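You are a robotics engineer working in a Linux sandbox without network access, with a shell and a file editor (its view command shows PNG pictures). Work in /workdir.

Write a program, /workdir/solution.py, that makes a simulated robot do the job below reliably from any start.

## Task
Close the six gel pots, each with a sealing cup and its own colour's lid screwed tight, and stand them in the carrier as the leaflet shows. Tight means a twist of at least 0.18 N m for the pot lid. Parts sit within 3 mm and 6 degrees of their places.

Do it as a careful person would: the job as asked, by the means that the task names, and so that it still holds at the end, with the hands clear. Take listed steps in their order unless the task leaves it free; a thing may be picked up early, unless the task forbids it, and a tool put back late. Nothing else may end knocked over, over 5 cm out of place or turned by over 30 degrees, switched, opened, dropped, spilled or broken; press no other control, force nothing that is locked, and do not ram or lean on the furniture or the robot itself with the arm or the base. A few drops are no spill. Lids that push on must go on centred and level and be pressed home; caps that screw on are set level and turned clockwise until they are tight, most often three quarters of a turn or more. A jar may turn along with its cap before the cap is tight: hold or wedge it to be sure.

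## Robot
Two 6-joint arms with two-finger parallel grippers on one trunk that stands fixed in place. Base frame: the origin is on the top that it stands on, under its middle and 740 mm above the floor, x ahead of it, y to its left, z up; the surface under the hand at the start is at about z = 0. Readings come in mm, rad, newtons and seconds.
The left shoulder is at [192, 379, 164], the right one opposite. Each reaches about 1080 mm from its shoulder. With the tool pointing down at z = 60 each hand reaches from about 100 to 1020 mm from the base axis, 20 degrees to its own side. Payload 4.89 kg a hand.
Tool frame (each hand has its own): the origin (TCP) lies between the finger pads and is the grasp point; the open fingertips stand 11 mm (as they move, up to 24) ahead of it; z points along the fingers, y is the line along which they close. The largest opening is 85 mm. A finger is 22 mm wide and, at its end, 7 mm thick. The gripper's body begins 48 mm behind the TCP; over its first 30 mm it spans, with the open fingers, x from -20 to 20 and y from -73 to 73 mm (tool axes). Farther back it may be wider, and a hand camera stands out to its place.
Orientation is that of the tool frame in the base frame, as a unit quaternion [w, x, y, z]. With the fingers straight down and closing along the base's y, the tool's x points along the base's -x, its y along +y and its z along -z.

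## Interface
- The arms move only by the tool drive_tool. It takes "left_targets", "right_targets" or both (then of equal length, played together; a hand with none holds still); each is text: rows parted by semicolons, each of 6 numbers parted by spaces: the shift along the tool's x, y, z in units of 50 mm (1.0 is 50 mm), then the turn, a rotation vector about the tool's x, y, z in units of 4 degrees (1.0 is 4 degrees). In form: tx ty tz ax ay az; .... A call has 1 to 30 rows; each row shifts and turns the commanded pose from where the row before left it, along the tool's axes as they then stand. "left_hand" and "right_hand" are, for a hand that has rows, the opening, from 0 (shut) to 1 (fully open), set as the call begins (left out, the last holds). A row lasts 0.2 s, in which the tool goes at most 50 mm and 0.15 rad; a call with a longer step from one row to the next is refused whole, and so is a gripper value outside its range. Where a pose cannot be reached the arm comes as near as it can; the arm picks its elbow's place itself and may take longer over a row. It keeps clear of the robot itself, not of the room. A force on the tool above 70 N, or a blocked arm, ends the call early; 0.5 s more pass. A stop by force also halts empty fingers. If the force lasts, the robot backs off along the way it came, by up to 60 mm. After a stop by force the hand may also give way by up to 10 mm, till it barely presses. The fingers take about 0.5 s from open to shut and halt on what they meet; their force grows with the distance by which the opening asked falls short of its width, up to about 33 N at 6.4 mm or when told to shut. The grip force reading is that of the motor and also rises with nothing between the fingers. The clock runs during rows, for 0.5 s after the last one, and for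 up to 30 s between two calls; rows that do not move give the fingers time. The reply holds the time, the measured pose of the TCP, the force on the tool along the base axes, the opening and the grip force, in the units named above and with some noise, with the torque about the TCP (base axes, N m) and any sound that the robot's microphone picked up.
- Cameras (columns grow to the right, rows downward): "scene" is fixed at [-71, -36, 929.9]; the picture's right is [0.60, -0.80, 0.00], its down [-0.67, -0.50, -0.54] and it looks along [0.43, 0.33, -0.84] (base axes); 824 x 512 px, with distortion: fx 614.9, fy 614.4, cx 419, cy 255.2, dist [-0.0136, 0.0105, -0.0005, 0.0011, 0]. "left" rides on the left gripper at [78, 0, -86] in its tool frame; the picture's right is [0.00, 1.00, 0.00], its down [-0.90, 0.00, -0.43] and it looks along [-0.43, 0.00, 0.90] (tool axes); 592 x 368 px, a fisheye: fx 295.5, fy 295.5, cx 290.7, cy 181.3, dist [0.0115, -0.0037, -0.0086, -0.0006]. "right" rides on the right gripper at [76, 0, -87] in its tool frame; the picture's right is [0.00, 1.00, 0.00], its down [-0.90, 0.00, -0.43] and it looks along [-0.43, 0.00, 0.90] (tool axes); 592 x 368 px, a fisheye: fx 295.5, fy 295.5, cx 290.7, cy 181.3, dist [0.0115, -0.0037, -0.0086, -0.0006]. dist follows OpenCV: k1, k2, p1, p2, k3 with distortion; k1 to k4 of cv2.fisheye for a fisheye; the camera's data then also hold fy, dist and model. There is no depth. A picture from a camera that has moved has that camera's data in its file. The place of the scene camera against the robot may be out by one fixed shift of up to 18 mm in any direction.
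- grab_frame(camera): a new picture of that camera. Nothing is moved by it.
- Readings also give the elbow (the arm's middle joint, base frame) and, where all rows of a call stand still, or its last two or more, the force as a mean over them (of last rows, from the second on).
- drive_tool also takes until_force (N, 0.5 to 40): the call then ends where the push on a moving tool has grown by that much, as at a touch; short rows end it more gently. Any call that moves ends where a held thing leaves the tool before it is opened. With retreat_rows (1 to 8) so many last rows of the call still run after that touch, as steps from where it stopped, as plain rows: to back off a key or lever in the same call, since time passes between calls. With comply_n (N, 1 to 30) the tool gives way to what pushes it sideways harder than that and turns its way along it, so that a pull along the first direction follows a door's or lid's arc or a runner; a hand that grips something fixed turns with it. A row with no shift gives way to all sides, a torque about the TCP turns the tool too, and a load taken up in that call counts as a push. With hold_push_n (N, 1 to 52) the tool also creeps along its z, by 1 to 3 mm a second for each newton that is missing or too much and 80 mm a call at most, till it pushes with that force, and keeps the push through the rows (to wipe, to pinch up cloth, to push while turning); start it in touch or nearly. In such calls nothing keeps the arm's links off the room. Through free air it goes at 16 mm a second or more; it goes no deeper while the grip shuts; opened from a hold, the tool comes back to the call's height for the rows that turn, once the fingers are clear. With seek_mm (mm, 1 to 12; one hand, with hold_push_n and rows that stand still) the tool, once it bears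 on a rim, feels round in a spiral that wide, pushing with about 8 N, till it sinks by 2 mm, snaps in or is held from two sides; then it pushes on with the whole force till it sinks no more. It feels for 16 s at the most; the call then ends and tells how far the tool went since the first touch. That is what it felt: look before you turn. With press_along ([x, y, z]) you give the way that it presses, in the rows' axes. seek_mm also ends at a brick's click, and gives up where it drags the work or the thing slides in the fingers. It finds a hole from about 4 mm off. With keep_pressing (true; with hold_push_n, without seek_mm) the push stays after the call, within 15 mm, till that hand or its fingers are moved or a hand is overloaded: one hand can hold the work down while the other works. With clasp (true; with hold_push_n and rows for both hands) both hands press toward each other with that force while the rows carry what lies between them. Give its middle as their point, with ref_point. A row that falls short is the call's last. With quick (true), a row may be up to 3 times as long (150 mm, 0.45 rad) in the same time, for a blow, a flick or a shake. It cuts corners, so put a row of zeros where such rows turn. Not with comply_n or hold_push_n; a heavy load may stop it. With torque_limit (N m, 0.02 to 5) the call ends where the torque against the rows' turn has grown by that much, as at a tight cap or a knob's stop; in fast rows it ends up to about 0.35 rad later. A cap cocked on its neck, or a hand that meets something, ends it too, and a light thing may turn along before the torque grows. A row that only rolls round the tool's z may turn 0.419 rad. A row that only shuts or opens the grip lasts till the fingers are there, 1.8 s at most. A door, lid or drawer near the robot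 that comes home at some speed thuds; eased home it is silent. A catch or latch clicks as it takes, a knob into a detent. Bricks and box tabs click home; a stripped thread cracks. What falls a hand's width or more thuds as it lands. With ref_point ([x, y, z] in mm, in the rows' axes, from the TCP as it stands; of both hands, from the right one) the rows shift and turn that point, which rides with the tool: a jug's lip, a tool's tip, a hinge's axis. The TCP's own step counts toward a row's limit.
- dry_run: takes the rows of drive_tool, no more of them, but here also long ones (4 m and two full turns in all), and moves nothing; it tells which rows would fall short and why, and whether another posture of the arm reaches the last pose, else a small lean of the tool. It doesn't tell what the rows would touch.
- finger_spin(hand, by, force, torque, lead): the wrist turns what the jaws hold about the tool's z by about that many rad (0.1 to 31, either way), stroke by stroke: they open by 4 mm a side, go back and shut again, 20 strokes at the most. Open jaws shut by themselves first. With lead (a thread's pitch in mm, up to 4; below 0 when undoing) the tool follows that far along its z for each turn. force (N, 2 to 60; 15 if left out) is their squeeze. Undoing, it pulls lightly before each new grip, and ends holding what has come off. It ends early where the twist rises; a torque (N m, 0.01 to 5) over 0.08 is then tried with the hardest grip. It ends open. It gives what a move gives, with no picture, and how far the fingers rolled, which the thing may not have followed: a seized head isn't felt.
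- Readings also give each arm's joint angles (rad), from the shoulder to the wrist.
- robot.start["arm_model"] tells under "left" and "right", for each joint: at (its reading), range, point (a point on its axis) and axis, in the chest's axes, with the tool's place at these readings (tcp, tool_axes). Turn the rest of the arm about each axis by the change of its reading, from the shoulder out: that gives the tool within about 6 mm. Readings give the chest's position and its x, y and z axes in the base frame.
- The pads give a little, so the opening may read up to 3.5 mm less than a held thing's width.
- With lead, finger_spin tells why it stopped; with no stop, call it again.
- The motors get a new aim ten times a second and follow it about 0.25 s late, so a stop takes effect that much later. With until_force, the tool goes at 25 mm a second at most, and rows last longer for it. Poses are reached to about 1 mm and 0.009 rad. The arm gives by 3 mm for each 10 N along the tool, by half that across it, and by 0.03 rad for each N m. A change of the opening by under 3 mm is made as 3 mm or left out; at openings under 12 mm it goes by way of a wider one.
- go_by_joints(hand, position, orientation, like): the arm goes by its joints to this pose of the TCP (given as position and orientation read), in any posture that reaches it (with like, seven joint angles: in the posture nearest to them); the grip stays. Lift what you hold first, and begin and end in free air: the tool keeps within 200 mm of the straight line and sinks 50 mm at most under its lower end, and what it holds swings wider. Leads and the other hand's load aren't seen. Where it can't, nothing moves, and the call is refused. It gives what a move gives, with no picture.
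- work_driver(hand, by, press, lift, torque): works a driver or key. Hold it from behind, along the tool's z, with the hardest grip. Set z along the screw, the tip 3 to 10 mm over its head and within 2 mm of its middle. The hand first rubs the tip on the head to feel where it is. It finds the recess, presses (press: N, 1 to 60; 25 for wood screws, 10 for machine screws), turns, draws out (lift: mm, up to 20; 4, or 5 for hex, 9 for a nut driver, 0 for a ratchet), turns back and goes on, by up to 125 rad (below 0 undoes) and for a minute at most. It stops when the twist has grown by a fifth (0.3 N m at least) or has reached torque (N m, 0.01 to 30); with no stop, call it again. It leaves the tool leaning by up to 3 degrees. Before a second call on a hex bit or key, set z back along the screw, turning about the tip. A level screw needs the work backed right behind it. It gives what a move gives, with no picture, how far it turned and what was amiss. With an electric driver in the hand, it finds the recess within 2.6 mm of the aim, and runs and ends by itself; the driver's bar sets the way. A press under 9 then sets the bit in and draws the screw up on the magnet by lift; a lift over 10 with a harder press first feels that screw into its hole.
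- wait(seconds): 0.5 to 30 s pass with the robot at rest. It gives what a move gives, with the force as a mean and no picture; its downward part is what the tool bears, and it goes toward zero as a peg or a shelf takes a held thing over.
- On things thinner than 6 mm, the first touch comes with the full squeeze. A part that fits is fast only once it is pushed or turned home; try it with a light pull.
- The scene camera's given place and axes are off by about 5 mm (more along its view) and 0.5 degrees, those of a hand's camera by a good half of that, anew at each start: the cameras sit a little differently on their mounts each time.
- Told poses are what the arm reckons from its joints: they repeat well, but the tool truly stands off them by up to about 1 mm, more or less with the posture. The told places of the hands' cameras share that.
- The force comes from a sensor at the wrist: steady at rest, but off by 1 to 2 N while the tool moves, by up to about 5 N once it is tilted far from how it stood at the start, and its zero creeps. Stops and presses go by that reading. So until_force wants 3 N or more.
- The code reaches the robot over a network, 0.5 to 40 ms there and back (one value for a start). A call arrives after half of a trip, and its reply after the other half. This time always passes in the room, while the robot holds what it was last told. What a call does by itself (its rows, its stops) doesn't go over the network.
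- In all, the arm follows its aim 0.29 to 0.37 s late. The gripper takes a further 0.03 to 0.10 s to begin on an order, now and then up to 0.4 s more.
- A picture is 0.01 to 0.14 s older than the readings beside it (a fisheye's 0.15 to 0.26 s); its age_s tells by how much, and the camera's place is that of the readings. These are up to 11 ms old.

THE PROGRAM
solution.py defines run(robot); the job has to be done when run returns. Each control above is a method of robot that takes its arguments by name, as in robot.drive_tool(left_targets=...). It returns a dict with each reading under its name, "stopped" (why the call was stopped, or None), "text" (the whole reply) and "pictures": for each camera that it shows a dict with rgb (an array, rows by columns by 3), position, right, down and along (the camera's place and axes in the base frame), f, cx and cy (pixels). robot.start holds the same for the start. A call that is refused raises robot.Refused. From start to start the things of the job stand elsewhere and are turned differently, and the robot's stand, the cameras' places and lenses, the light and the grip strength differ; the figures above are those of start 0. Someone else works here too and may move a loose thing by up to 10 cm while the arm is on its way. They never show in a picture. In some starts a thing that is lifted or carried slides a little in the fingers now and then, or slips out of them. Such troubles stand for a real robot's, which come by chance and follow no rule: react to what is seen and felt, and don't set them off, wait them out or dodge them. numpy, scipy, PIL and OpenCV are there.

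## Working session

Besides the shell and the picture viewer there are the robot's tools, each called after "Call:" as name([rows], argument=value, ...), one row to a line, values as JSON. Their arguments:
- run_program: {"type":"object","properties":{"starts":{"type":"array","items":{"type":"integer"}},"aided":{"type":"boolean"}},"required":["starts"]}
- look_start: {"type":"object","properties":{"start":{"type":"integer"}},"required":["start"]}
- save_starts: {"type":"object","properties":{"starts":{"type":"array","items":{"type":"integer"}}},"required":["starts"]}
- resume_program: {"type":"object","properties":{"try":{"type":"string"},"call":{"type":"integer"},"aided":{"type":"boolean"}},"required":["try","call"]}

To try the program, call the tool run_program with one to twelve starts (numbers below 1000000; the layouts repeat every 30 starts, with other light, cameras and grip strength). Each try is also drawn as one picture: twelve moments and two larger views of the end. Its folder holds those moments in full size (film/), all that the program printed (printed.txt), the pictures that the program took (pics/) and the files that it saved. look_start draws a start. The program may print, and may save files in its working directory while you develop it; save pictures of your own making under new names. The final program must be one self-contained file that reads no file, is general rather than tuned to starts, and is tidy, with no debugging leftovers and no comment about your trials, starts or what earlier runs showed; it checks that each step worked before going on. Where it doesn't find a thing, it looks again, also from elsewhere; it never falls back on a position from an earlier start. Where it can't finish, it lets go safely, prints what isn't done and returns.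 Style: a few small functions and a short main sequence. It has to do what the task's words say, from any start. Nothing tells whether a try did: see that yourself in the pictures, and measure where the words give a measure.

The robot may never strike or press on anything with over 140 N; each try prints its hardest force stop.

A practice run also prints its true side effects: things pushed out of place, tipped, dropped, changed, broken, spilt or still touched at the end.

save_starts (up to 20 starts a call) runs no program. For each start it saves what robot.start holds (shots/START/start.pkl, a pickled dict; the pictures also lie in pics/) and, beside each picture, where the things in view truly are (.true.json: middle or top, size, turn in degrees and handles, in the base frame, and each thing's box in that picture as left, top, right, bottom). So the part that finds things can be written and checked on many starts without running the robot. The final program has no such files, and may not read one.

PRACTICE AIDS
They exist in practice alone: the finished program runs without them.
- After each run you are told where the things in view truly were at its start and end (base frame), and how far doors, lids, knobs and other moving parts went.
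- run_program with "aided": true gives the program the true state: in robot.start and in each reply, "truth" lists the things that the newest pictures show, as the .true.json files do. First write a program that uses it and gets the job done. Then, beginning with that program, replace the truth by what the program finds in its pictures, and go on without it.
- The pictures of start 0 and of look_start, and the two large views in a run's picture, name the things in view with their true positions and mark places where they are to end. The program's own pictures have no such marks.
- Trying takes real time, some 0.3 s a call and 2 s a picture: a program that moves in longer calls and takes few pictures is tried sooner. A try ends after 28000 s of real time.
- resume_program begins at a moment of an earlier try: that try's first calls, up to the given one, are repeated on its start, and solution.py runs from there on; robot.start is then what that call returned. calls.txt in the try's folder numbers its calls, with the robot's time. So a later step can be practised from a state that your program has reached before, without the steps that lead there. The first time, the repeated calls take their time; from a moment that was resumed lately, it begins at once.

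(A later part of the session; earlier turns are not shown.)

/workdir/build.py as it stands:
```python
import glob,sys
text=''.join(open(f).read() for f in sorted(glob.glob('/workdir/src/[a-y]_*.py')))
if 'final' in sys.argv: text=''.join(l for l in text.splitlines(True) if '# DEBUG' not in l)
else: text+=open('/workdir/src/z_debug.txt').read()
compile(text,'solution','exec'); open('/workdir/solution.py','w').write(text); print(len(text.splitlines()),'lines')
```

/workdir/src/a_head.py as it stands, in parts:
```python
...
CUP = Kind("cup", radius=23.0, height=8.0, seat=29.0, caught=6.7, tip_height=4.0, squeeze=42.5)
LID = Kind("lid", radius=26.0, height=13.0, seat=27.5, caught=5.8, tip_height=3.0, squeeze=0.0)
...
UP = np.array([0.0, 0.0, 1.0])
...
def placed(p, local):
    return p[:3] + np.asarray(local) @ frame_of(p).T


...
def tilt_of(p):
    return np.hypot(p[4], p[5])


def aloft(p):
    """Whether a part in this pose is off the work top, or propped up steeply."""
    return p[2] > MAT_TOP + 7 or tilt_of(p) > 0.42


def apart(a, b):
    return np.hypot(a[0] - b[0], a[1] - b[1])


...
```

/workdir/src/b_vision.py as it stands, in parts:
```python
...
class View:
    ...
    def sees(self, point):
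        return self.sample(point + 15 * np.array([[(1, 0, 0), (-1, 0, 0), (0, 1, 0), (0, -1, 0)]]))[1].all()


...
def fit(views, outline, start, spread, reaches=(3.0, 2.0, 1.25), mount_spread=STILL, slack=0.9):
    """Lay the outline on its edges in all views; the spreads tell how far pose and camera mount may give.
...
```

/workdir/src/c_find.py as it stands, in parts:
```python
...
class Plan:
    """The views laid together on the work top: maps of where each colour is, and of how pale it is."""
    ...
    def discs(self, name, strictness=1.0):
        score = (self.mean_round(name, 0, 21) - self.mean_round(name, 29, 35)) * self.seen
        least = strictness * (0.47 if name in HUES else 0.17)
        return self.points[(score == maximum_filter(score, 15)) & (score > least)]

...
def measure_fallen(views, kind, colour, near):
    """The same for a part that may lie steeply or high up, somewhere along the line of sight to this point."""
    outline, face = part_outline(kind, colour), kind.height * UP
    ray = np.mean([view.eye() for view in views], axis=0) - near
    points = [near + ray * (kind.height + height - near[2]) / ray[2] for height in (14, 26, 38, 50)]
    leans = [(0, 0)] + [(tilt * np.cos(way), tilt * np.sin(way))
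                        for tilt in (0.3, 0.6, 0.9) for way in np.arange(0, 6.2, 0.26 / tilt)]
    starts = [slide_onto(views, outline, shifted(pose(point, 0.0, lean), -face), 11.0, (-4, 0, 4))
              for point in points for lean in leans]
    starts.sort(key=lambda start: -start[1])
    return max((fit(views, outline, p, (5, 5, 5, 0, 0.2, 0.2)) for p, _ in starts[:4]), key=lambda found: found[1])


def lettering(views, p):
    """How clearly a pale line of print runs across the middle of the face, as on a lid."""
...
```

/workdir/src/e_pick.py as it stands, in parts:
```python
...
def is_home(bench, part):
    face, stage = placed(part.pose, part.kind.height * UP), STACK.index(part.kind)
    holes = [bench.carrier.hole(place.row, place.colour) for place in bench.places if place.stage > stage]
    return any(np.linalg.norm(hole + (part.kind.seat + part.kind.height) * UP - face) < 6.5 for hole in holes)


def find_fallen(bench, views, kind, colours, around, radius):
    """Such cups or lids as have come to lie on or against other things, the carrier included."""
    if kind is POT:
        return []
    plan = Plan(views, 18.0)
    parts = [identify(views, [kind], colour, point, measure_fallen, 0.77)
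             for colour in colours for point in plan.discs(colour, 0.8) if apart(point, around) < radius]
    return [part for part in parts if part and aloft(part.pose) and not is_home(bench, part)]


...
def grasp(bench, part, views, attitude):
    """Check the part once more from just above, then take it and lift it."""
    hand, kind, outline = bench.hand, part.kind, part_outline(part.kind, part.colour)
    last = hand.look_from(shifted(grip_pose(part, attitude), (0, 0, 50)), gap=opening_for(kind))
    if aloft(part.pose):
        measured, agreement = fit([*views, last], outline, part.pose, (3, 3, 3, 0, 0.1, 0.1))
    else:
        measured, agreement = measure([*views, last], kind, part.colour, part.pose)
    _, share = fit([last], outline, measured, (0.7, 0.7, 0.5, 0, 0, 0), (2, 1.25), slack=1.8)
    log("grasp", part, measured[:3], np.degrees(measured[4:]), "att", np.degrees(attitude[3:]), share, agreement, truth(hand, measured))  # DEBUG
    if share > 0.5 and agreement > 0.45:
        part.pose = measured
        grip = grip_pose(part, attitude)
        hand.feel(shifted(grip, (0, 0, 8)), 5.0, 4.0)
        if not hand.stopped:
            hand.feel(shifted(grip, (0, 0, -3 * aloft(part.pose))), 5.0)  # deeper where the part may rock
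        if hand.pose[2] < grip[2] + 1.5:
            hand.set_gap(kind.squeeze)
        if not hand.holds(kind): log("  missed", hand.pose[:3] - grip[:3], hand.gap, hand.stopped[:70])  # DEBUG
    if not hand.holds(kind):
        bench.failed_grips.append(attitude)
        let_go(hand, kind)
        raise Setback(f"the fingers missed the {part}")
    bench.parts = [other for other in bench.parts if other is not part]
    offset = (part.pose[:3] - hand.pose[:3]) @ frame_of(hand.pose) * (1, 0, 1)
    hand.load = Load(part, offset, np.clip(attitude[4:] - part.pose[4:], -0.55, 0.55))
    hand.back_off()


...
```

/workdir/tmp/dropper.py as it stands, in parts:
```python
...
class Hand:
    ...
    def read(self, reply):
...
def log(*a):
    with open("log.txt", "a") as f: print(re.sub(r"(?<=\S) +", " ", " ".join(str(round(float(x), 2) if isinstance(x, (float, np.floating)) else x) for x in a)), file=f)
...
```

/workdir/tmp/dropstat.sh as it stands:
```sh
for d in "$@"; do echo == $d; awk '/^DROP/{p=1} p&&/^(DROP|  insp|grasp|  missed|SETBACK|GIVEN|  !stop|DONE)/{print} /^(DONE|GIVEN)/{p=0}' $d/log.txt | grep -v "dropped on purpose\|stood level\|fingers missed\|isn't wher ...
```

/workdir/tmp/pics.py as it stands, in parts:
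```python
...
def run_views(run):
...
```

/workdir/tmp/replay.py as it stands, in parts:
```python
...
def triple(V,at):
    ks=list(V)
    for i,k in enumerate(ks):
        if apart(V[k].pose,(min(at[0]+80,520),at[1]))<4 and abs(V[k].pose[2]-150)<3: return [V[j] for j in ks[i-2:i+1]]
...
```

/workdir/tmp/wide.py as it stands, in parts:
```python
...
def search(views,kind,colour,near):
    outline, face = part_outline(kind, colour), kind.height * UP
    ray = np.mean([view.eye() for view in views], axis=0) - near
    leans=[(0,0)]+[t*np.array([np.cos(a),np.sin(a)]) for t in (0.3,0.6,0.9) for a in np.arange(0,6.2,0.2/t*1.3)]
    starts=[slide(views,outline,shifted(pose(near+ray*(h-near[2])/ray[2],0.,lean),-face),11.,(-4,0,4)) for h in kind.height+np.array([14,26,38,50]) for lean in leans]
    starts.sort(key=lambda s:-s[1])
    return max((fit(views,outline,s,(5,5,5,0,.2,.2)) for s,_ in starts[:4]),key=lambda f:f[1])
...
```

```bash
cd /workdir && python - <<'E'
def sub(f,a,b,n=1):
    s=open(f).read(); assert s.count(a)==n,(f,a,s.count(a)); open(f,'w').write(s.replace(a,b))
sub('src/c_find.py','''    return max((fit(views, outline, p, (5, 5, 5, 0, 0.2, 0.2)) for p, _ in starts[:4]), key=lambda found: found[1])
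''','''    fits = [fit(views, outline, start, (5, 5, 5, 0, 0.2, 0.2), slack=1.6) for start, _ in starts[:4]]
    return max(fits, key=lambda found: found[1])
''')
sub('src/e_pick.py','part.pose, (3, 3, 3, 0, 0.1, 0.1))','part.pose, (3, 3, 3, 0, 0.1, 0.1), slack=1.6)')
E
python build.py
python - <<'E'
import re,glob,numpy as np
A={}
for f in glob.glob('/workdir/runs/02[78]_*/log.txt'):
    for l in open(f):
        m=re.match(r'grasp \w+ (\w+) \[ ?([-\d.]+) ([-\d.]+) ([-\d.]+) ?\].*att \[.*?\] ([\d.]+) ([\d.]+)',l)
        if m and float(m[4])<15: A.setdefault(m[1],[]).append((float(m[6]),float(m[5])))
for k,v in A.items(): v=np.array(sorted(v)); print(k,len(v),v[:6].tolist(),np.median(v[:,0]))
E
cat > tmp/replay3.py <<'E'
import sys,re
sys.path.insert(0,'/workdir/tmp')
from replay import *
for run in sorted(os.path.basename(d) for d in glob.glob('runs/028_*'))[int(sys.argv[1])::2]:
    cam,V=run_views(run); L=open(f'runs/{run}/log.txt').read().splitlines()
    for i,l in enumerate(L):
        if l.startswith('DROP') and 'insp' in L[i+2]:
            m=re.match(r'  insp (\w+) (\w+) \[ ?([-\d.]+) ([-\d.]+)',L[i+2]); col,K,at=m[1],{'cup':CUP,'lid':LID}[m[2]],(float(m[3]),float(m[4]))
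            T=[(np.array(eval(a)),int(b)) for a,b in re.findall(r'(\[[^\]]*\]) t(\d+)',L[i+2].split('| true')[1])]
            vs=triple(V,at)
            if not vs: continue
            out=[]
            for pt in Plan(vs,18.).discs(col,0.8):
                vv=[v for v in vs if v.sees(pt)]
                if apart(pt,at)>115 or not vv: continue
                p,sh=measure_fallen(vv,K,col,pt); c=placed(p,UP*K.height/2)
                n=min(T,key=lambda t:np.linalg.norm(t[0]-c)) if T else None
                if sh>0.6 and aloft(p) and not(tilt_of(p)<.1 and abs(c[2]-47.5)<3): out.append('%.2f%s %s t%d%s'%(sh,' L%.2f'%lettering(vv,p) if K is LID else '',c.round().astype(int).tolist(),np.degrees(tilt_of(p)),' =t%d e%.0f'%(n[1],np.linalg.norm(n[0]-c)) if n and np.linalg.norm(n[0]-c)<15 else ' ??'))
            tt=[t for t in T if t[1] or t[0][2]>16]
            if out or tt: print(run[-3:],K.name,'; '.join(out),'|',[t[1] for t in tt],flush=True)
E
(OMP_NUM_THREADS=1 python tmp/replay3.py 0 > tmp/r0.txt & OMP_NUM_THREADS=1 python tmp/replay3.py 1 > tmp/r1.txt; wait); cat tmp/r0.txt tmp/r1.txt
```

```text
1086 lines
pot 83 [[0.47, 0.76], [0.6, 0.3], [0.72, 0.93], [0.73, 0.96], [0.74, 0.94], [0.75, 0.86]] 0.85
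cup 144 [[0.65, 1.0], [0.69, 0.93], [0.78, 1.0], [0.79, 0.99], [0.79, 1.0], [0.81, 1.0]] 0.98
lid 122 [[0.61, 0.68], [0.62, 0.77], [0.68, 0.98], [0.69, 0.98], [0.7, 0.97], [0.7, 1.0]] 0.9
402 cup 0.98 [388, 184, 28] t0 =t0 e1; 0.64 [415, 223, 34] t2 ?? | [0]
402 cup 0.69 [337, 379, 32] t4 ??; 0.66 [336, 301, 43] t48 ??; 0.97 [387, 346, 35] t24 =t26 e2 | [26]
402 cup 1.00 [387, 347, 36] t25 =t25 e1; 0.60 [418, 380, 30] t8 ??; 0.76 [465, 366, 22] t37 =t39 e1 | [39, 25]
402 lid 0.96 L0.01 [338, 224, 26] t33 ??; 0.99 L0.31 [411, 161, 28] t32 ?? | []
402 lid 0.97 L0.28 [475, 241, 24] t21 =t22 e1 | [22]
402 lid 0.69 L0.00 [367, 209, 48] t48 =t132 e0; 1.00 L0.28 [417, 300, 48] t9 ?? | [132]
408 cup 0.62 [336, 300, 34] t48 ??; 0.66 [413, 222, 33] t2 ?? | [143]
405 cup 0.88 [418, 431, 23] t36 =t37 e1 | [37]
405 cup 0.62 [332, 300, 35] t4 ??; 0.62 [334, 223, 33] t0 ??; 0.96 [373, 194, 28] t0 =t0 e1; 0.63 [411, 222, 36] t1 ?? | [0]
405 cup 1.00 [358, 90, 25] t0 =t0 e0 | [0]
405 cup 0.62 [334, 223, 34] t1 ??; 0.95 [379, 255, 28] t0 =t0 e1 | [0]
405 cup 0.62 [412, 379, 32] t1 ?? | []
405 lid 0.93 L0.31 [460, 196, 25] t26 =t26 e1 | [26]
405 lid 0.99 L0.23 [401, 177, 31] t41 =t41 e1 | [41]
411 cup 0.70 [412, 222, 34] t1 ??; 0.65 [412, 300, 34] t0 ??; 0.67 [413, 377, 34] t3 ?? | [180]
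411 cup 0.69 [333, 378, 35] t0 ??; 1.00 [387, 430, 23] t38 =t38 e2; 0.62 [412, 377, 34] t1 ?? | [38]
411 cup 0.68 [413, 222, 34] t1 ??; 0.97 [454, 265, 28] t0 =t0 e1 | [0, 180]
411 cup 0.65 [334, 378, 34] t0 ??; 0.65 [413, 377, 34] t2 ?? | []
411 lid  | [180]
411 lid 0.88 L0.16 [447, 189, 30] t39 ?? | [180]
411 lid 1.00 L0.31 [446, 189, 30] t40 ?? | [180]
411 lid 0.97 L0.28 [412, 223, 47] t18 ??; 0.98 L0.28 [419, 169, 27] t28 ?? | [180]
417 cup 1.00 [377, 164, 27] t5 =t5 e1; 0.67 [414, 223, 35] t2 ?? | [5]
417 cup 0.75 [332, 303, 45] t55 ??; 0.67 [335, 379, 33] t2 ??; 0.85 [379, 368, 40] t47 =t48 e1 | [48]
417 cup 0.91 [379, 368, 41] t46 =t47 e1; 0.98 [452, 351, 29] t1 =t0 e1 | [47, 0]
417 cup 0.68 [334, 225, 47] t34 ??; 0.89 [379, 368, 41] t48 =t47 e1; 0.99 [386, 262, 29] t0 =t0 e1 | [0, 47]
417 cup 0.98 [374, 256, 28] t0 =t0 e1 | [0]
417 lid 1.00 L0.30 [419, 167, 26] t26 ?? | []
417 lid 1.00 L0.29 [427, 167, 26] t26 ?? | []
417 lid 0.83 L0.30 [397, 271, 47] t48 =t47 e1; 0.77 L0.30 [415, 299, 52] t17 ?? | [47]
```

```bash
cd /workdir && python - <<'E'
def sub(f,a,b,n=1):
    s=open(f).read(); assert s.count(a)==n,(f,a,s.count(a)); open(f,'w').write(s.replace(a,b))
sub('src/e_pick.py','measure_fallen, 0.77)','measure_fallen, 0.8)')
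sub('src/e_pick.py','- face) < 6.5 for','- face) < 7.5 for')
E
python build.py && cat tmp/harness.txt >> solution.py && python -c "import solution"
```

```text
1086 lines
```

Call:
run_program(starts=[403,406,409,412,415,418], aided=true)

```text
start 403: the program ran to its end; ended at 1592 s after 859 calls; force stops 0; side effects: none; picture: runs/029_start403/film.png
truly, at the start (base frame, mm): peach gel pot middle [463.0, 472.0, 26.0], turned -96.0 degrees; sealing cup middle [298.0, 465.0, 12.0], turned -90.0 degrees; peach gel pot middle [375.0, 550.0, 26.0], turned -90.0 degrees; sealing cup middle [292.0, 99.0, 12.0], turned 177.0 degrees; lime gel pot middle [502.0, 630.0, 26.0], turned 82.0 degrees; sealing cup middle [242.0, 546.0, 12.0], turned 66.0 degrees; lime gel pot middle [375.0, 480.0, 26.0], turned -115.0 degrees; sealing cup middle [302.0, -63.0, 11.0], turned 0.0 degrees; plum gel pot middle [425.0, 760.0, 18.0], turned -86.0 degrees; sealing cup middle [236.0, 636.0, 12.0], turned 46.0 degrees; plum gel pot middle [375.0, 620.0, 26.0], turned -65.0 degrees; sealing cup middle [223.0, 97.0, 12.0], turned -129.0 degrees; pot lid middle [450.0, 50.0, 15.0], turned -90.0 degrees; pot lid middle [385.0, -54.0, 15.0], turned -100.0 degrees; pot lid middle [450.0, 120.0, 15.0], turned -90.0 degrees; pot lid middle [375.0, 50.0, 15.0], turned -90.0 degrees
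truly, at the end (base frame, mm): peach gel pot middle [416.0, 379.0, 32.0], turned -89.0 degrees; sealing cup middle [367.0, 390.0, 43.0], turned -85.0 degrees; peach gel pot middle [338.0, 379.0, 32.0], turned -45.0 degrees; lime gel pot middle [338.0, 301.0, 32.0], turned 78.0 degrees; sealing cup middle [337.0, 223.0, 47.0], turned 66.0 degrees; lime gel pot middle [417.0, 301.0, 32.0], turned -70.0 degrees; sealing cup middle [440.0, 434.0, 22.0], turned 9.0 degrees; plum gel pot middle [337.0, 223.0, 32.0], turned -86.0 degrees; plum gel pot middle [416.0, 222.0, 32.0], turned -60.0 degrees; pot lid middle [450.0, 50.0, 15.0], turned -90.0 degrees; pot lid middle [385.0, -54.0, 15.0], turned -99.0 degrees; pot lid middle [417.0, 301.0, 48.0], turned -174.0 degrees; pot lid middle [338.0, 301.0, 48.0], turned 173.0 degrees; pot lid middle [404.0, 129.0, 15.0], turned -103.0 degrees; pot lid middle [416.0, 222.0, 48.0], turned -141.0 degrees; pot carrier middle [369.0, 301.0, 16.0], turned -90.0 degrees

start 406: the program ran to its end; ended at 1641 s after 1022 calls; force stops 0; side effects: none; picture: runs/029_start406/film.png
truly, at the start (base frame, mm): peach gel pot middle [450.0, 480.0, 26.0], turned -115.0 degrees; sealing cup middle [294.0, 492.0, 12.0], turned -14.0 degrees; peach gel pot middle [375.0, 550.0, 26.0], turned -90.0 degrees; sealing cup middle [298.0, 135.0, 12.0], turned -90.0 degrees; lime gel pot middle [495.0, 723.0, 18.0], turned -112.0 degrees; sealing cup middle [204.0, 441.0, 12.0], turned 137.0 degrees; lime gel pot middle [375.0, 480.0, 26.0], turned -115.0 degrees; sealing cup middle [287.0, 17.0, 12.0], turned -95.0 degrees; plum gel pot middle [479.0, 607.0, 26.0], turned -134.0 degrees; sealing cup middle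 [253.0, 617.0, 12.0], turned -170.0 degrees; plum gel pot middle [375.0, 620.0, 26.0], turned -65.0 degrees; sealing cup middle [204.0, -27.0, 12.0], turned 109.0 degrees; pot lid middle [450.0, 50.0, 15.0], turned -90.0 degrees; pot lid middle [375.0, -20.0, 15.0], turned -90.0 degrees; pot lid middle [492.0, 133.0, 15.0], turned -4.0 degrees; pot lid middle [375.0, 50.0, 15.0], turned -90.0 degrees
truly, at the end (base frame, mm): peach gel pot middle [416.0, 380.0, 32.0], turned -120.0 degrees; peach gel pot middle [337.0, 380.0, 32.0], turned -90.0 degrees; lime gel pot middle [338.0, 301.0, 32.0], turned -113.0 degrees; sealing cup middle [368.0, 462.0, 12.0], turned -137.0 degrees; lime gel pot middle [416.0, 301.0, 32.0], turned -65.0 degrees; sealing cup middle [338.0, 302.0, 47.0], turned -77.0 degrees; plum gel pot middle [337.0, 224.0, 32.0], turned -131.0 degrees; plum gel pot middle [415.0, 224.0, 32.0], turned -15.0 degrees; pot lid middle [416.0, 380.0, 48.0], turned 174.0 degrees; pot lid middle [375.0, -20.0, 15.0], turned -90.0 degrees; pot lid middle [388.0, 320.0, 47.0], turned 10.0 degrees; pot lid middle [416.0, 301.0, 48.0], turned -134.0 degrees; pot lid middle [337.0, 224.0, 48.0], turned -139.0 degrees; pot lid middle [415.0, 224.0, 48.0], turned -135.0 degrees; pot carrier middle [369.0, 302.0, 16.0], turned -90.0 degrees; body gel board middle [360.0, 300.0, 4.0], turned -90.0 degrees

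start 409: the program ran to its end; ended at 1706 s after 1024 calls; force stops 0; side effects: none; picture: runs/029_start409/film.png
truly, at the start (base frame, mm): peach gel pot middle [450.0, 480.0, 26.0], turned -115.0 degrees; sealing cup middle [300.0, 646.0, 12.0], turned -164.0 degrees; peach gel pot middle [375.0, 550.0, 26.0], turned -90.0 degrees; sealing cup middle [298.0, 135.0, 12.0], turned -90.0 degrees; lime gel pot middle [486.0, 675.0, 23.0], turned 51.0 degrees; sealing cup middle [211.0, 477.0, 12.0], turned -41.0 degrees; lime gel pot middle [375.0, 480.0, 26.0], turned -115.0 degrees; sealing cup middle [214.0, 124.0, 12.0], turned 163.0 degrees; plum gel pot middle [518.0, 558.0, 26.0], turned 79.0 degrees; sealing cup middle [251.0, 563.0, 12.0], turned -25.0 degrees; plum gel pot middle [375.0, 620.0, 26.0], turned -65.0 degrees; sealing cup middle [301.0, 57.0, 12.0], turned -50.0 degrees; pot lid middle [446.0, 20.0, 15.0], turned 100.0 degrees; pot lid middle [353.0, -58.0, 15.0], turned -143.0 degrees; pot lid middle [487.0, 132.0, 15.0], turned -82.0 degrees; pot lid middle [375.0, 50.0, 15.0], turned -90.0 degrees
truly, at the end (base frame, mm): peach gel pot middle [418.0, 379.0, 32.0], turned -117.0 degrees; sealing cup middle [340.0, 224.0, 47.0], turned -85.0 degrees; peach gel pot middle [339.0, 379.0, 32.0], turned -45.0 degrees; lime gel pot middle [339.0, 301.0, 32.0], turned 51.0 degrees; lime gel pot middle [418.0, 301.0, 32.0], turned -72.0 degrees; sealing cup middle [340.0, 301.0, 47.0], turned 168.0 degrees; plum gel pot middle [417.0, 222.0, 32.0], turned 78.0 degrees; sealing cup middle [339.0, 380.0, 47.0], turned -21.0 degrees; plum gel pot middle [339.0, 223.0, 32.0], turned -64.0 degrees; pot lid middle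 [418.0, 379.0, 48.0], turned 4.0 degrees; pot lid middle [406.0, 345.0, 50.0], turned 161.0 degrees; pot lid middle [418.0, 301.0, 48.0], turned 159.0 degrees; pot lid middle [377.0, 256.0, 38.0], turned 30.0 degrees; pot lid middle [417.0, 222.0, 48.0], turned -96.0 degrees; pot lid middle [512.0, 212.0, 15.0], turned -123.0 degrees; pot carrier middle [371.0, 301.0, 16.0], turned -90.0 degrees

start 412: the program ran to its end; ended at 1963 s after 1200 calls; force stops 0; side effects: none; picture: runs/029_start412/film.png
truly, at the start (base frame, mm): peach gel pot middle [583.0, 621.0, 18.0], turned 74.0 degrees; sealing cup middle [219.0, 538.0, 12.0], turned 60.0 degrees; peach gel pot middle [375.0, 550.0, 26.0], turned -90.0 degrees; sealing cup middle [242.0, 134.0, 12.0], turned 87.0 degrees; lime gel pot middle [421.0, 718.0, 18.0], turned -150.0 degrees; sealing cup middle [202.0, 464.0, 12.0], turned -95.0 degrees; lime gel pot middle [375.0, 480.0, 26.0], turned -115.0 degrees; sealing cup middle [220.0, 44.0, 12.0], turned -117.0 degrees; plum gel pot middle [490.0, 514.0, 26.0], turned 177.0 degrees; sealing cup middle [266.0, 621.0, 12.0], turned -27.0 degrees; plum gel pot middle [375.0, 620.0, 26.0], turned -65.0 degrees; sealing cup middle [297.0, 45.0, 12.0], turned -54.0 degrees; pot lid middle [450.0, 50.0, 15.0], turned -90.0 degrees; pot lid middle [377.0, -51.0, 15.0], turned 137.0 degrees; pot lid middle [450.0, 120.0, 15.0], turned -90.0 degrees; pot lid middle [375.0, 50.0, 15.0], turned -90.0 degrees
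truly, at the end (base frame, mm): peach gel pot middle [338.0, 378.0, 32.0], turned 73.0 degrees; peach gel pot middle [415.0, 379.0, 32.0], turned -44.0 degrees; sealing cup middle [501.0, 297.0, 12.0], turned 85.0 degrees; lime gel pot middle [337.0, 301.0, 32.0], turned -151.0 degrees; lime gel pot middle [415.0, 300.0, 32.0], turned -71.0 degrees; sealing cup middle [338.0, 301.0, 47.0], turned -117.0 degrees; plum gel pot middle [415.0, 223.0, 32.0], turned 139.0 degrees; plum gel pot middle [337.0, 222.0, 32.0], turned -62.0 degrees; pot lid middle [415.0, 379.0, 48.0], turned 170.0 degrees; pot lid middle [377.0, -51.0, 15.0], turned 137.0 degrees; pot lid middle [415.0, 300.0, 48.0], turned -152.0 degrees; pot lid middle [413.0, 133.0, 15.0], turned 106.0 degrees; pot lid middle [337.0, 222.0, 48.0], turned 139.0 degrees; pot lid middle [415.0, 223.0, 48.0], turned -180.0 degrees; pot carrier middle [369.0, 300.0, 16.0], turned -90.0 degrees; body gel board middle [360.0, 300.0, 4.0], turned -90.0 degrees

start 415: the program ran to its end; ended at 1663 s after 975 calls; force stops 0; side effects: none; picture: runs/029_start415/film.png
truly, at the start (base frame, mm): peach gel pot middle [565.0, 701.0, 18.0], turned 128.0 degrees; sealing cup middle [217.0, 546.0, 12.0], turned -89.0 degrees; peach gel pot middle [375.0, 550.0, 26.0], turned -90.0 degrees; sealing cup middle [207.0, -17.0, 12.0], turned -3.0 degrees; lime gel pot middle [492.0, 496.0, 26.0], turned -113.0 degrees; sealing cup middle [291.0, 549.0, 12.0], turned 126.0 degrees; lime gel pot middle [375.0, 480.0, 26.0], turned -115.0 degrees; sealing cup middle [201.0, 177.0, 12.0], turned -37.0 degrees; plum gel pot middle [388.0, 762.0, 18.0], turned 90.0 degrees; sealing cup middle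 [296.0, 638.0, 12.0], turned -163.0 degrees; plum gel pot middle [375.0, 620.0, 26.0], turned -65.0 degrees; sealing cup middle [219.0, 54.0, 12.0], turned 31.0 degrees; pot lid middle [430.0, -57.0, 15.0], turned 12.0 degrees; pot lid middle [335.0, -76.0, 11.0], turned 49.0 degrees; pot lid middle [450.0, 120.0, 15.0], turned -90.0 degrees; pot lid middle [375.0, 50.0, 15.0], turned -90.0 degrees
truly, at the end (base frame, mm): peach gel pot middle [339.0, 379.0, 32.0], turned 128.0 degrees; peach gel pot middle [416.0, 379.0, 32.0], turned -47.0 degrees; lime gel pot middle [337.0, 301.0, 32.0], turned -114.0 degrees; sealing cup middle [337.0, 301.0, 47.0], turned 125.0 degrees; lime gel pot middle [415.0, 301.0, 32.0], turned -72.0 degrees; plum gel pot middle [338.0, 223.0, 32.0], turned 96.0 degrees; sealing cup middle [380.0, 257.0, 28.0], turned -160.0 degrees; plum gel pot middle [414.0, 222.0, 32.0], turned -68.0 degrees; pot lid middle [416.0, 379.0, 48.0], turned -85.0 degrees; pot lid middle [335.0, -77.0, 11.0], turned 49.0 degrees; pot lid middle [519.0, 186.0, 15.0], turned -125.0 degrees; pot lid middle [415.0, 301.0, 48.0], turned -141.0 degrees; pot lid middle [338.0, 223.0, 48.0], turned 54.0 degrees; pot lid middle [414.0, 222.0, 48.0], turned 173.0 degrees; pot carrier middle [369.0, 300.0, 16.0], turned -90.0 degrees; body gel board middle [360.0, 300.0, 4.0], turned -90.0 degrees

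start 418: the program ran to its end; ended at 1946 s after 1189 calls; force stops 0; side effects: none; picture: runs/029_start418/film.png
truly, at the start (base frame, mm): peach gel pot middle [450.0, 480.0, 26.0], turned -115.0 degrees; sealing cup middle [207.0, 485.0, 12.0], turned -157.0 degrees; peach gel pot middle [375.0, 550.0, 26.0], turned -90.0 degrees; sealing cup middle [206.0, 177.0, 12.0], turned -2.0 degrees; lime gel pot middle [539.0, 626.0, 22.0], turned 27.0 degrees; sealing cup middle [203.0, 559.0, 12.0], turned -144.0 degrees; lime gel pot middle [375.0, 480.0, 26.0], turned -115.0 degrees; sealing cup middle [214.0, -14.0, 12.0], turned 7.0 degrees; plum gel pot middle [542.0, 736.0, 18.0], turned -88.0 degrees; sealing cup middle [283.0, 619.0, 12.0], turned -136.0 degrees; plum gel pot middle [371.0, 672.0, 24.0], turned -50.0 degrees; sealing cup middle [279.0, 101.0, 12.0], turned 34.0 degrees; pot lid middle [450.0, 50.0, 15.0], turned -90.0 degrees; pot lid middle [235.0, -112.0, 7.0], turned 121.0 degrees; pot lid middle [450.0, 120.0, 15.0], turned -90.0 degrees; pot lid middle [375.0, 50.0, 15.0], turned -90.0 degrees
truly, at the end (base frame, mm): peach gel pot middle [416.0, 379.0, 32.0], turned -107.0 degrees; peach gel pot middle [339.0, 379.0, 32.0], turned -90.0 degrees; lime gel pot middle [339.0, 301.0, 32.0], turned -1.0 degrees; sealing cup middle [339.0, 380.0, 47.0], turned -143.0 degrees; lime gel pot middle [416.0, 300.0, 32.0], turned -72.0 degrees; sealing cup middle [337.0, 224.0, 47.0], turned 10.0 degrees; plum gel pot middle [416.0, 222.0, 32.0], turned -89.0 degrees; plum gel pot middle [337.0, 223.0, 32.0], turned -50.0 degrees; pot lid middle [416.0, 379.0, 48.0], turned -145.0 degrees; pot lid middle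 [390.0, 353.0, 47.0], turned 129.0 degrees; pot lid middle [416.0, 300.0, 48.0], turned -142.0 degrees; pot lid middle [339.0, 301.0, 48.0], turned 178.0 degrees; pot lid middle [416.0, 222.0, 48.0], turned 170.0 degrees; pot lid middle [419.0, 125.0, 15.0], turned 109.0 degrees; pot carrier middle [370.0, 301.0, 16.0], turned -90.0 degrees; body gel board middle [360.0, 300.0, 4.0], turned -90.0 degrees
```

```bash
cd /workdir; bash tmp/dropstat.sh runs/029_*; grep -c "^DROP" runs/029_*/log.txt | cut -d: -f2 | tr '\n' ' '; echo; grep -c "^GIVEN" runs/029_*/log.txt | cut -d: -f2 | tr '\n' ' '
```

```text
== runs/029_start403
DROP cup [386.5 385.1 106. ] found | true [365, 390, 44] t133
DROP cup [434.4 406.7 106. ] found | true [365, 390, 43] t133 [437, 410, 40] t45
      grasp cup [339. 524.9 8. ] [0. 0.] att [ 0. -0. 0.] 1 0.99 cup[338. 525. 12.]
      GIVEN UP cup
DROP plum lid [408.9 191.7 106. ] found | true
      grasp lime lid [384.5 119.6 8. ] [0. 0.] att [ 0. -0. 0.] 1 0.97 lid[385. 120. 15.]
      GIVEN UP lid
fine 5
== runs/029_start406
DROP cup [368. 420.4 106. ] found | true [367, 462, 12] t180
      grasp cup [445.9 539. 8. ] [0. 0.] att [ 0. -0. 0.] 1 0.98 cup[446. 539. 12.]
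      GIVEN UP cup
DROP lime lid [461.3 290.6 106. ] found | true [459, 291, 32] t47
DROP lime lid [386.5 310.7 106. ] found | true [388, 319, 48] t47
fine 6
== runs/029_start409
DROP lime lid [392.1 260. 106. ] found lid[390. 254. 39.] t33 | true [387, 257, 44] t33
      grasp lime lid [389.6 254.3 38. ] [-25.8 -18.4] att [-60. -22.3 -12.9] 0.86 0.87 lid[387. 257. 44.]t33
        missed [-4. 8.1 18.9] 63.1 stopped in row 10 (left hand): 
      grasp lime lid [389.4 253.8 38. ] [-27.8 -18. ] att [-60. -22.3 -12.9] 0.89 0.9 lid[387. 257. 44.]t33
        missed [-4.7 8.4 19.1] 63.1 stopped in row 10 (left hand):
DROP lime lid [385.6 282.6 106. ] found | true [406, 345, 50] t119 [377, 256, 38] t161
      grasp plum lid [459.2 31.1 8. ] [0. 0.] att [ 0. -0. 0.] 1 0.94 
      GIVEN UP lid
fine 8
== runs/029_start412
DROP cup [464.2 246.8 106. ] found cup[460. 248. 19.] t36 | true [463, 248, 23] t40
      grasp cup [373.5 473.8 8. ] [0. 0.] att [ 0. -0. 0.] 1 0.98 cup[375. 474. 12.]
      plum place of the far row doesn't look as it should [455.1 2
DROP cup [451. 305.6 106. ] found | true [501, 297, 12] t180
fine 8
== runs/029_start415
DROP cup [389. 244.2 106. ] found cup[381. 256. 24.] t0 | true [381, 256, 28] t0
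      grasp cup [380.8 255.4 24.3] [ 0. -0.1] att [ 0. -0. 0.] 1 0.99 cup[381. 256. 28.]
        missed [-0.4 -0.5 9.1] 57.1 stopped in row 3 (left hand): 
      grasp cup [380.5 256. 24.5] [0.5 0.6] att [-90. 0. 0.] 1 0.94 cup[381. 256. 28.]
        missed [0.3 0.5 9.1] 57.1 stopped in row 11 (left hand): t
DROP lime lid [463.1 204.7 106. ] found | true [519, 186, 15] t180
fine 7
== runs/029_start418
DROP peach lid [392.2 350.1 106. ] found lid[392. 354. 43.] t43 | true [390, 351, 47] t43
      grasp peach lid [392.1 354.2 42.2] [ 31.4 -29.7] att [ 45. 18.2 -18.2] 0.7 0.81 lid[390. 351. 47.]t43
        missed [-4.9 -5.3 15.2] 63.2 stopped in row 11 (left hand)
      grasp peach lid [392.2 354.2 41.7] [ 31.4 -30. ] att [ 45. 18.2 -18.2] 0.71 0.83 lid[390. 351. 47.]t43
        missed [-5.3 -5.4 15.6] 63.2 stopped in row 11 (left hand)
      grasp peach lid [392. 354.1 42.3] [ 31.2 -30.1] att [ 52.5 20.5 -15.7] 0.71 0.83 lid[390. 351. 47.]t43
      GIVEN UP lid
fine 10
8 9 10 10 9 11 
3 2 3 2 2 2 
```

```bash
cd /workdir && grep -n -B12 -A12 "doesn't look" runs/029_start412/log.txt | cut -c1-170 | head -40; grep -c "doesn't look" runs/02[789]_*/log.txt | grep -v ":0"; python build.py final; awk 'length>120{print FILENAME": "FNR": "length}' solution.py; grep -n "DEBUG\|log(\|truth" solution.py
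```

```text
92-DONE cup after 4
93-grasp white cup [395.4 614.5 8. ] [0. 0.] att [ 0. -0. 0.] 1.0 0.91 cup[396. 615. 12.]
94-DROP white cup [464.2 246.8 106. ]
95-SETBACK dropped on purpose [464.5 247.2 106. ] 40.3
96-  insp white cup [464.8 246.2 79.5] found cup[460. 248. 19.] t36 | true [463.0, 248.0, 23.0] t40
97-grasp white cup [460.1 247.7 19.5] [-0.3 38.2] att [ 0. -0. 12.6] 0.92 0.88 cup[463. 248. 23.]t40
98-SETBACK the white cup has to be stood level and taken afresh [482.3 247.6 83.4] 45.2
99-  set down white cup [ 7.1 -5.9 73.4] 45.2
100-  insp white cup [374.7 474. 81.3] found cup[374. 474. 8.] t0 | true [375.0, 474.0, 12.0] t0
101-grasp white cup [373.5 473.8 8. ] [0. 0.] att [ 0. -0. 0.] 1.0 0.98 cup[375. 474. 12.]
102-  in hand [ 0.6 -0. -0.1] 1.0 true cup[456. 221. 82.] [454.3 221.2 81.9] 45.2
103-  seen 0 plum 0 [413.8 222.1] -hole [-0.3 0. ] 0.97 
104:SETBACK the plum place of the far row doesn't look as it should [455.1 221.1 103.9] 45.2
105-  set down white cup [ 0.7 0.5 -0.4] 45.2
106-grasp plum pot [454.2 462.8 8. ] [0. 0.] att [37.5 -0. 0. ] 0.98 0.84 pot[455. 463. 26.]
107-  in hand [0. 0.4 0.4] 1.0 true pot[455. 223. 88.] [454.6 222.6 88.3] 49.7
108-  seen 0 plum 0 [414. 222.] -hole [-0.1 0.1] 0.98 
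109-  lowered [ 0.7 -0.4 0.3] [-0.3 0.6 0.6] d): the force on the to
110-  seen 1 plum 0 [414.5 221. ] -hole [ 0.6 -0.5] 1.0 pot[415. 222. 32.]
111-DONE pot after 3
112-grasp white cup [368.5 480.1 8. ] [0. 0.] att [ 0. -0. 0.] 1.0 0.96 cup[369. 481. 12.]
113-DROP white cup [451. 305.6 106. ]
114-SETBACK dropped on purpose [450.6 305.7 106.2] 40.3
115-  insp white cup [450.7 305.4 79.1] found | true [501.0, 297.0, 12.0] t180
116-SETBACK the white cup isn't where it was [520.8 305.5 149.8] 85.3
runs/029_start412/log.txt:1
1036 lines
solution.py: 824: 121
334:            layers += [np.log(rgb.min(2) + 10), *np.moveaxis(rgb, 2, 0)]
```

```bash
cd /workdir && diff <(cat src_v4/[a-y]_*.py | grep -v "# DEBUG") <(cat src/[a-y]_*.py | grep -v "# DEBUG") | grep "^>" | cut -c3-
```

```text
def aloft(p):
    """Whether a part in this pose is off the work top, or propped up steeply."""
    return p[2] > MAT_TOP + 7 or tilt_of(p) > 0.42


        self.free = self.clear_of_fingers(hand_pose, gap) * (self.rgb.max(2) > 8)
        return rgb * self.camera.gains, cv2.remap(self.free, at, None, cv2.INTER_NEAREST) > 0
    """The start pose, shifted to where the outline has the most contrast, and that contrast."""
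        fall = np.einsum("ijk,jk->ij", inner - outer, rows[:, 6:9]) / ((inner + outer) @ np.ones(3) / 3 + 10)
    return np.r_[start[:3] + shifts[score.argmax()], start[3:]], score.max()
    def room(self, points):
        """How far these points are from it or, above its top, from what may stand in its holes."""
        holes = [self.hole(row, colour) for row in (0, 1) for colour in self.colours]
        gaps = [np.linalg.norm((points - hole)[..., :2], axis=-1) - HOLE_RADIUS for hole in holes]
        return np.where(points[..., 2] > CARRIER_TOP - 3, np.min(gaps, axis=0), self.distance(points))

    def discs(self, name, strictness=1.0):
        least = strictness * (0.47 if name in HUES else 0.17)
        start, _ = slide_onto(views, outline, shifted(pose(np.r_[near[:2], height] + face, 0.0, lean), -face), 9.0)
    if tilt_of(best) < LEVEL and not aloft(best):
def measure_fallen(views, kind, colour, near):
    """The same for a part that may lie steeply or high up, somewhere along the line of sight to this point."""
    outline, face = part_outline(kind, colour), kind.height * UP
    ray = np.mean([view.eye() for view in views], axis=0) - near
    points = [near + ray * (kind.height + height - near[2]) / ray[2] for height in (14, 26, 38, 50)]
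    leans = [(0, 0)] + [(tilt * np.cos(way), tilt * np.sin(way))
                        for tilt in (0.3, 0.6, 0.9) for way in np.arange(0, 6.2, 0.26 / tilt)]
    starts = [slide_onto(views, outline, shifted(pose(point, 0.0, lean), -face), 11.0, (-4, 0, 4))
              for point in points for lean in leans]
    starts.sort(key=lambda start: -start[1])
    fits = [fit(views, outline, start, (5, 5, 5, 0, 0.2, 0.2), slack=1.6) for start, _ in starts[:4]]
    return max(fits, key=lambda found: found[1])


def identify(views, kinds, colour, point, method=measure, least=0.58):
    """The upright part that makes this patch of colour, or None."""
    for kind in kinds if views else ():
        p, share = method(views, kind, colour, point)
        if share > least and (kind is not LID or share + 3 * lettering(views, p) > 1.1):
    for colour in (*HUES, "white"):
        for point in plan.discs(colour):
                parts += filter(None, [identify(views, (LID, POT) if colour in HUES else (CUP,), colour, point)])
class Place:
    """A hole of the carrier and how many parts of the stack are home in it."""
    row: int
    colour: str
    stage: int = 0

    def __str__(self):
        return f"{self.colour} place of the {('far', 'near')[self.row]} row"


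@dataclass
    places: list
    """Poses from which the camera sees a part at a slant from either side and, if it is aloft, from above."""
    poses = [np.r_[centre[:2] + (side + bench.elsewhere(25)[1]) * across, centre[2:]] for side in (45, -45)]
    return poses + [pose((min(point[0] + 80, LANE_X + 55), point[1], 150.0))] * bool(aloft(point))


def is_home(bench, part):
    face, stage = placed(part.pose, part.kind.height * UP), STACK.index(part.kind)
    holes = [bench.carrier.hole(place.row, place.colour) for place in bench.places if place.stage > stage]
    return any(np.linalg.norm(hole + (part.kind.seat + part.kind.height) * UP - face) < 7.5 for hole in holes)


def find_fallen(bench, views, kind, colours, around, radius):
    """Such cups or lids as have come to lie on or against other things, the carrier included."""
    if kind is POT:
        return []
    plan = Plan(views, 18.0)
    parts = [identify(views, [kind], colour, point, measure_fallen, 0.8)
             for colour in colours for point in plan.discs(colour, 0.8) if apart(point, around) < radius]
    return [part for part in parts if part and aloft(part.pose) and not is_home(bench, part)]


def outdated(part, found):
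    """Whether a new find takes this part's place, rather than lying on it."""
    return not none_at(part.pose, [new for new in found if aloft(part.pose) or not aloft(new.pose)])
    found = find_fallen(bench, views, guess.kind, [guess.colour], guess.pose, 115) if aloft(guess.pose) else []
    found += [part for part in find_parts(views, bench.carrier, guess.pose, 115) if none_at(part.pose, found)]
    bench.parts = found + [part for part in bench.parts if part is not guess and not outdated(part, found)]
    return np.min([bench.carrier.room(points), *gaps], axis=0)
    sideways = np.clip(50 * (attitude - part.pose)[4:] @ frame_of(attitude)[:2, 1], -5, 5) if slant > LEVEL else 0.0
    best_lean, slope_weight = (part.pose[4:], 100) if aloft(part.pose) else (np.zeros(2), 35)
        slant = np.linalg.norm(attitude[4:] - best_lean)
        return max(12 - room, 0) + slope_weight * slope + 2 * abs(attitude[3]) + 20 * slant + 10 * likeness
    angles = (0.0, 0.22, -0.22, 0.45, -0.45) if best_lean.any() else (0.0,)
    attitudes = [leaning_out(part.pose[:3], yaw, angle)
                 for yaw in np.radians(np.arange(-90, 91, 7.5)) for angle in angles if distance > 245]
    attitudes = [p for p in attitudes if placed(p, 200 * UP)[0] < max(LANE_X, p[0]) + 45]  # clear of the leaflet
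    hand, kind, outline = bench.hand, part.kind, part_outline(part.kind, part.colour)
    if aloft(part.pose):
        measured, agreement = fit([*views, last], outline, part.pose, (3, 3, 3, 0, 0.1, 0.1), slack=1.6)
    else:
        measured, agreement = measure([*views, last], kind, part.colour, part.pose)
    _, share = fit([last], outline, measured, (0.7, 0.7, 0.5, 0, 0, 0), (2, 1.25), slack=1.8)
    if share > 0.5 and agreement > 0.45:
            hand.feel(shifted(grip, (0, 0, -3 * aloft(part.pose))), 5.0)  # deeper where the part may rock
    way = np.linalg.norm(spots[:, :2] - bench.hand.pose[:2] - bench.elsewhere(90), axis=1)
    merit = np.minimum(room_at(bench, spots), 55) - 0.01 * way
    load.part.pose = pose(placed(hand.pose, load.offset))
        return len(failed_grips_at(bench, part)) // 2, not aloft(part.pose), aslant, apart(part.pose, bench.carrier.pose)
        views = look_around(bench)
        bench.parts = find_parts(views, bench.carrier)
        bench.parts += [] if choice() else find_fallen(bench, views, kind, colours, bench.carrier.pose, 330)
    if aloft(part.pose) or max(tilt_of(part.pose), tilt_of(attitude)) > LEVEL:
def assemble(bench):
        stage = min(place.stage for place in bench.places)
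            add_part(bench, stage, [place for place in bench.places if place.stage == stage])
    bench = Bench(Hand(robot, "left"), [Place(row, colour) for colour in HUES for row in (0, 1)])
        assemble(bench)
    for place in bench.places:
```

```bash
cd /workdir && sed -n 58,93p runs/029_start412/log.txt | cut -c1-190; grep -n "plum pot" runs/029_start412/log.txt | cut -c1-150; grep -h "set down" runs/02[4789]_*/log.txt | python -c "
import sys,re
L=[(float(re.search(r'([-\d.]+) ?\]',l)[1]),l.strip()) for l in sys.stdin]; L.sort(); print(len(L),L[0],L[-9:])"
```

```text
  insp white cup [458.3 480.2 43.5] found cup[457. 480. 44.] t0 | true
grasp white cup [457.3 480.1 44.4] [0.2 0.2] att [ 0. -0. 0.] 1.0 1.0 cup[458. 480. 48.] pot[455. 463. 26.]
SETBACK the white cup has to be stood level and taken afresh [456.7 480.2 113.1] 45.2
  set down white cup [0.6 0.2 0.3] 45.2
grasp white cup [295.9 44.9 8. ] [0. 0.] att [ 0. -0. 0.] 1.0 1.0 cup[297. 45. 12.]
  in hand [ 0.2 0.2 -0.1] 0.98 true cup[457. 300. 85.]t1 [456.2 299.3 85.2] 45.2
  seen 1 lime 0 [413.7 299.2] -hole [-0.3 -0.3] 1.0 pot[414. 300. 32.]
  lowered [ 0.1 -0.1 3.5] [0. 0.4 1.1] d): the force on the to
  cup touch [-0.6 -0. 3.4] 35.1
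    pressed 20 [-0.2 -0.1 19.5] [-0.6 0.5 -0.6] 35.9
    pressed 33 [-1.1 -0.5 32.8] [-0.5 0.8 -0.6] 34.8
  cup at [ 0.5 0. -0. ] [-0.1 0.5] 0.99 pot[415. 300. 32.] cup[415. 300. 47.]
  seen 2 lime 0 [414. 299.3] -hole [-0. -0.3] 0.99 pot[415. 300. 32.] cup[415. 300. 47.]
DONE cup after 6
grasp white cup [443.7 569.7 8. ] [0. 0.] att [ 0. -0. 0.] 1.0 1.0 cup[444. 570. 12.]
  missed [-0. -0.5 0.4] 42.4 
SETBACK the fingers missed the white cup [443.7 569.1 79. ] 57.2
SETBACK the white cup isn't where it was [415.4 520.1 150.5] 85.3
grasp white cup [219.1 43.4 8. ] [0. 0.] att [ 0. -0. 0.] 1.0 1.0 cup[220. 44. 12.]
DROP white cup [336.8 172.6 106. ]
SETBACK dropped on purpose [337.1 172.1 106.1] 40.3
  insp white cup [336.1 168.9 80.6] found cup[336. 173. 20.] t40 | true [336.0, 171.0, 24.0] t41
grasp white cup [335.3 173.4 20.7] [40.9 0.1] att [-90. 25.8 0. ] 0.97 0.98 cup[336. 171. 24.]t41
SETBACK the white cup has to be stood level and taken afresh [335.2 138. 79. ] 45.5
  set down white cup [0.9 1.1 0.1] 45.2
grasp white cup [338.1 480.3 8. ] [0. 0.] att [ 0. -0. 0.] 1.0 0.99 cup[339. 481. 12.]
  in hand [ 0.1 -0.3 0.7] 0.9 true cup[378. 300. 84.]t1 [377.2 299.6 83.8] 45.5
  seen 1 lime 1 [336.3 300. ] -hole [0. 0.1] 1.0 pot[337. 300. 32.]
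  lowered [0.6 0.2 4.2] [-0.3 0.3 0.5] ): the force on the too
  cup touch [-0.4 0.4 3.8] 35.6
    pressed 20 [ 0.6 0.8 18.8] [-0.1 0.5 2.7] 33.5
    pressed 33 [-0.2 0.1 31.4] [-0. 0.7 -0.2] 33.5
  cup at [0.6 0.6 0.5] [-0.4 0.6] 0.97 pot[337. 301. 32.] cup[338. 301. 47.]
  seen 2 lime 1 [337. 300.6] -hole [0.8 0.7] 0.99 pot[337. 301. 32.] cup[338. 301. 47.]
DONE cup after 4
grasp white cup [395.4 614.5 8. ] [0. 0.] att [ 0. -0. 0.] 1.0 0.91 cup[396. 615. 12.]
9:grasp plum pot [489.4 513.4 8. ] [0. 0.] att [ 0. -0. 0.] 1.0 0.85 pot[490. 514. 26.]
21:grasp plum pot [374.6 619.5 8. ] [0. 0.] att [ 0. -0. 0.] 1.0 0.89 pot[375. 620. 26.]
106:grasp plum pot [454.2 462.8 8. ] [0. 0.] att [37.5 -0. 0. ] 0.98 0.84 pot[455. 463. 26.]
226 (-0.9, 'set down white cup [-0.2 -1.5 -0.9] 44.0') [(12.0, 'set down plum lid [-0.1 -0.7 12. ] 52.0'), (12.3, 'set down white cup [-0.4 0.1 12.3] 44.0'), (12.4, 'set down white cup [-0.4 -0.3 12.4] 45.6'), (12.9, 'set down white cup [ 0.2 -0.1 12.9] 45.1'), (35.6, 'set down white cup [ 0.3 0.4 35.6] 45.2'), (36.4, 'set down white cup [ 0.5 -0.1 36.4] 46.0'), (36.9, 'set down white cup [ 0.1 0. 36.9] 46.0'), (37.6, 'set down white cup [ 0.3 0. 37.6] 45.5'), (73.4, 'set down white cup [ 7.1 -5.9 73.4] 45.2')]
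```

```bash
cd /workdir && sed -n 28,58p runs/029_start412/log.txt | cut -c1-200; grep -l "set down.* 3[567]\.[0-9]\]" runs/02[4789]_*/log.txt; for f in $(grep -l "set down.* 1[0-9]\.[0-9 ]\]" runs/029_*/log.txt); do grep -H -B2 -A2 "set down.* 1[0-9]\.[0-9 ]\]" $f | cut -c1-200; done
```

```text
  in hand [ 0. -0. 0.1] 1.0 true pot[379. 379. 89.] [378. 378.7 89.6] 49.9
  seen 0 peach 1 [335.8 377.9] -hole [-0. 0.1] 0.83 
  lowered [ 0.7 -0.4 0.5] [-0.1 -0.1 0.6] d): the force on the to
  seen 1 peach 1 [337.2 377.3] -hole [ 0.9 -0.5] 1.0 pot[338. 377. 32.]
DONE pot after 0
grasp lime pot [420.2 717.8 0. ] [0. 0.] att [ 0. -0. 0.] 0.96 0.79 pot[421. 718. 18.]
  in hand [0. 0.1 0.6] 1.0 true pot[379. 301. 87.] [378. 300.6 87.6] 49.7
  seen 0 lime 1 [336. 300.] -hole [-0.2 0.1] 0.97 
  lowered [-0.4 0.1 0.7] [0.4 0.5 0.4] d): the force on the to
  seen 1 lime 1 [335.8 300. ] -hole [-0.1 0.1] 1.0 pot[337. 300. 32.]
DONE pot after 0
grasp white cup [241. 133.7 8. ] [0. 0.] att [ 0. -0. 0.] 1.0 1.0 cup[242. 134. 12.]
DROP white cup [403.3 231.4 106. ]
SETBACK dropped on purpose [404.1 231.2 105.5] 40.3
  insp white cup [405.7 229.9 80. ] found cup[410. 225. 48.] t21 | true [412.0, 224.0, 51.0] t21
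grasp white cup [410.5 224.9 47.3] [14. 15.9] att [-37.5 15.7 20.5] 1.0 1.0 cup[412. 224. 51.]t21 pot[415. 222. 32.]
SETBACK the white cup has to be stood level and taken afresh [430.3 208.9 110.6] 46.0
  set down white cup [ 0.5 -0.1 36.4] 46.0
  insp white cup [428.5 479.8 44.4] found cup[434. 472. 41.] t21 | true [436.0, 472.0, 45.0] t22
grasp white cup [434.3 472.3 40.8] [12.4 17.4] att [-37.5 15.7 20.5] 1.0 0.99 cup[436. 472. 45.]t22 pot[439. 470. 26.]
SETBACK the white cup has to be stood level and taken afresh [454.2 456.2 104.1] 46.0
  set down white cup [ 0.1 0. 36.9] 46.0
  insp white cup [458.2 524.9 44.9] found cup[468. 518. 41.] t22 | true [470.0, 517.0, 45.0] t23
grasp white cup [468.3 517.5 41.2] [16.1 15.6] att [-45. 8.9 8.9] 1.0 1.0 cup[470. 517. 45.]t23 pot[472. 514. 26.]
SETBACK the white cup has to be stood level and taken afresh [483. 501.9 106.7] 45.5
  set down white cup [ 0.3 0. 37.6] 45.5
  insp white cup [443.2 479.9 45.6] found cup[454. 469. 41.] t17 | true [456.0, 468.0, 45.0] t19
grasp white cup [454.5 469.1 40.7] [16.2 8.1] att [-60. 10.9 6.3] 1.0 0.99 cup[456. 468. 45.]t19 pot[457. 466. 26.]
SETBACK the white cup has to be stood level and taken afresh [464.7 451.9 106.8] 45.2
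  set down white cup [ 0.3 0.4 35.6] 45.2
  insp white cup [458.3 480.2 43.5] found cup[457. 480. 44.] t0 | true
runs/029_start412/log.txt
```

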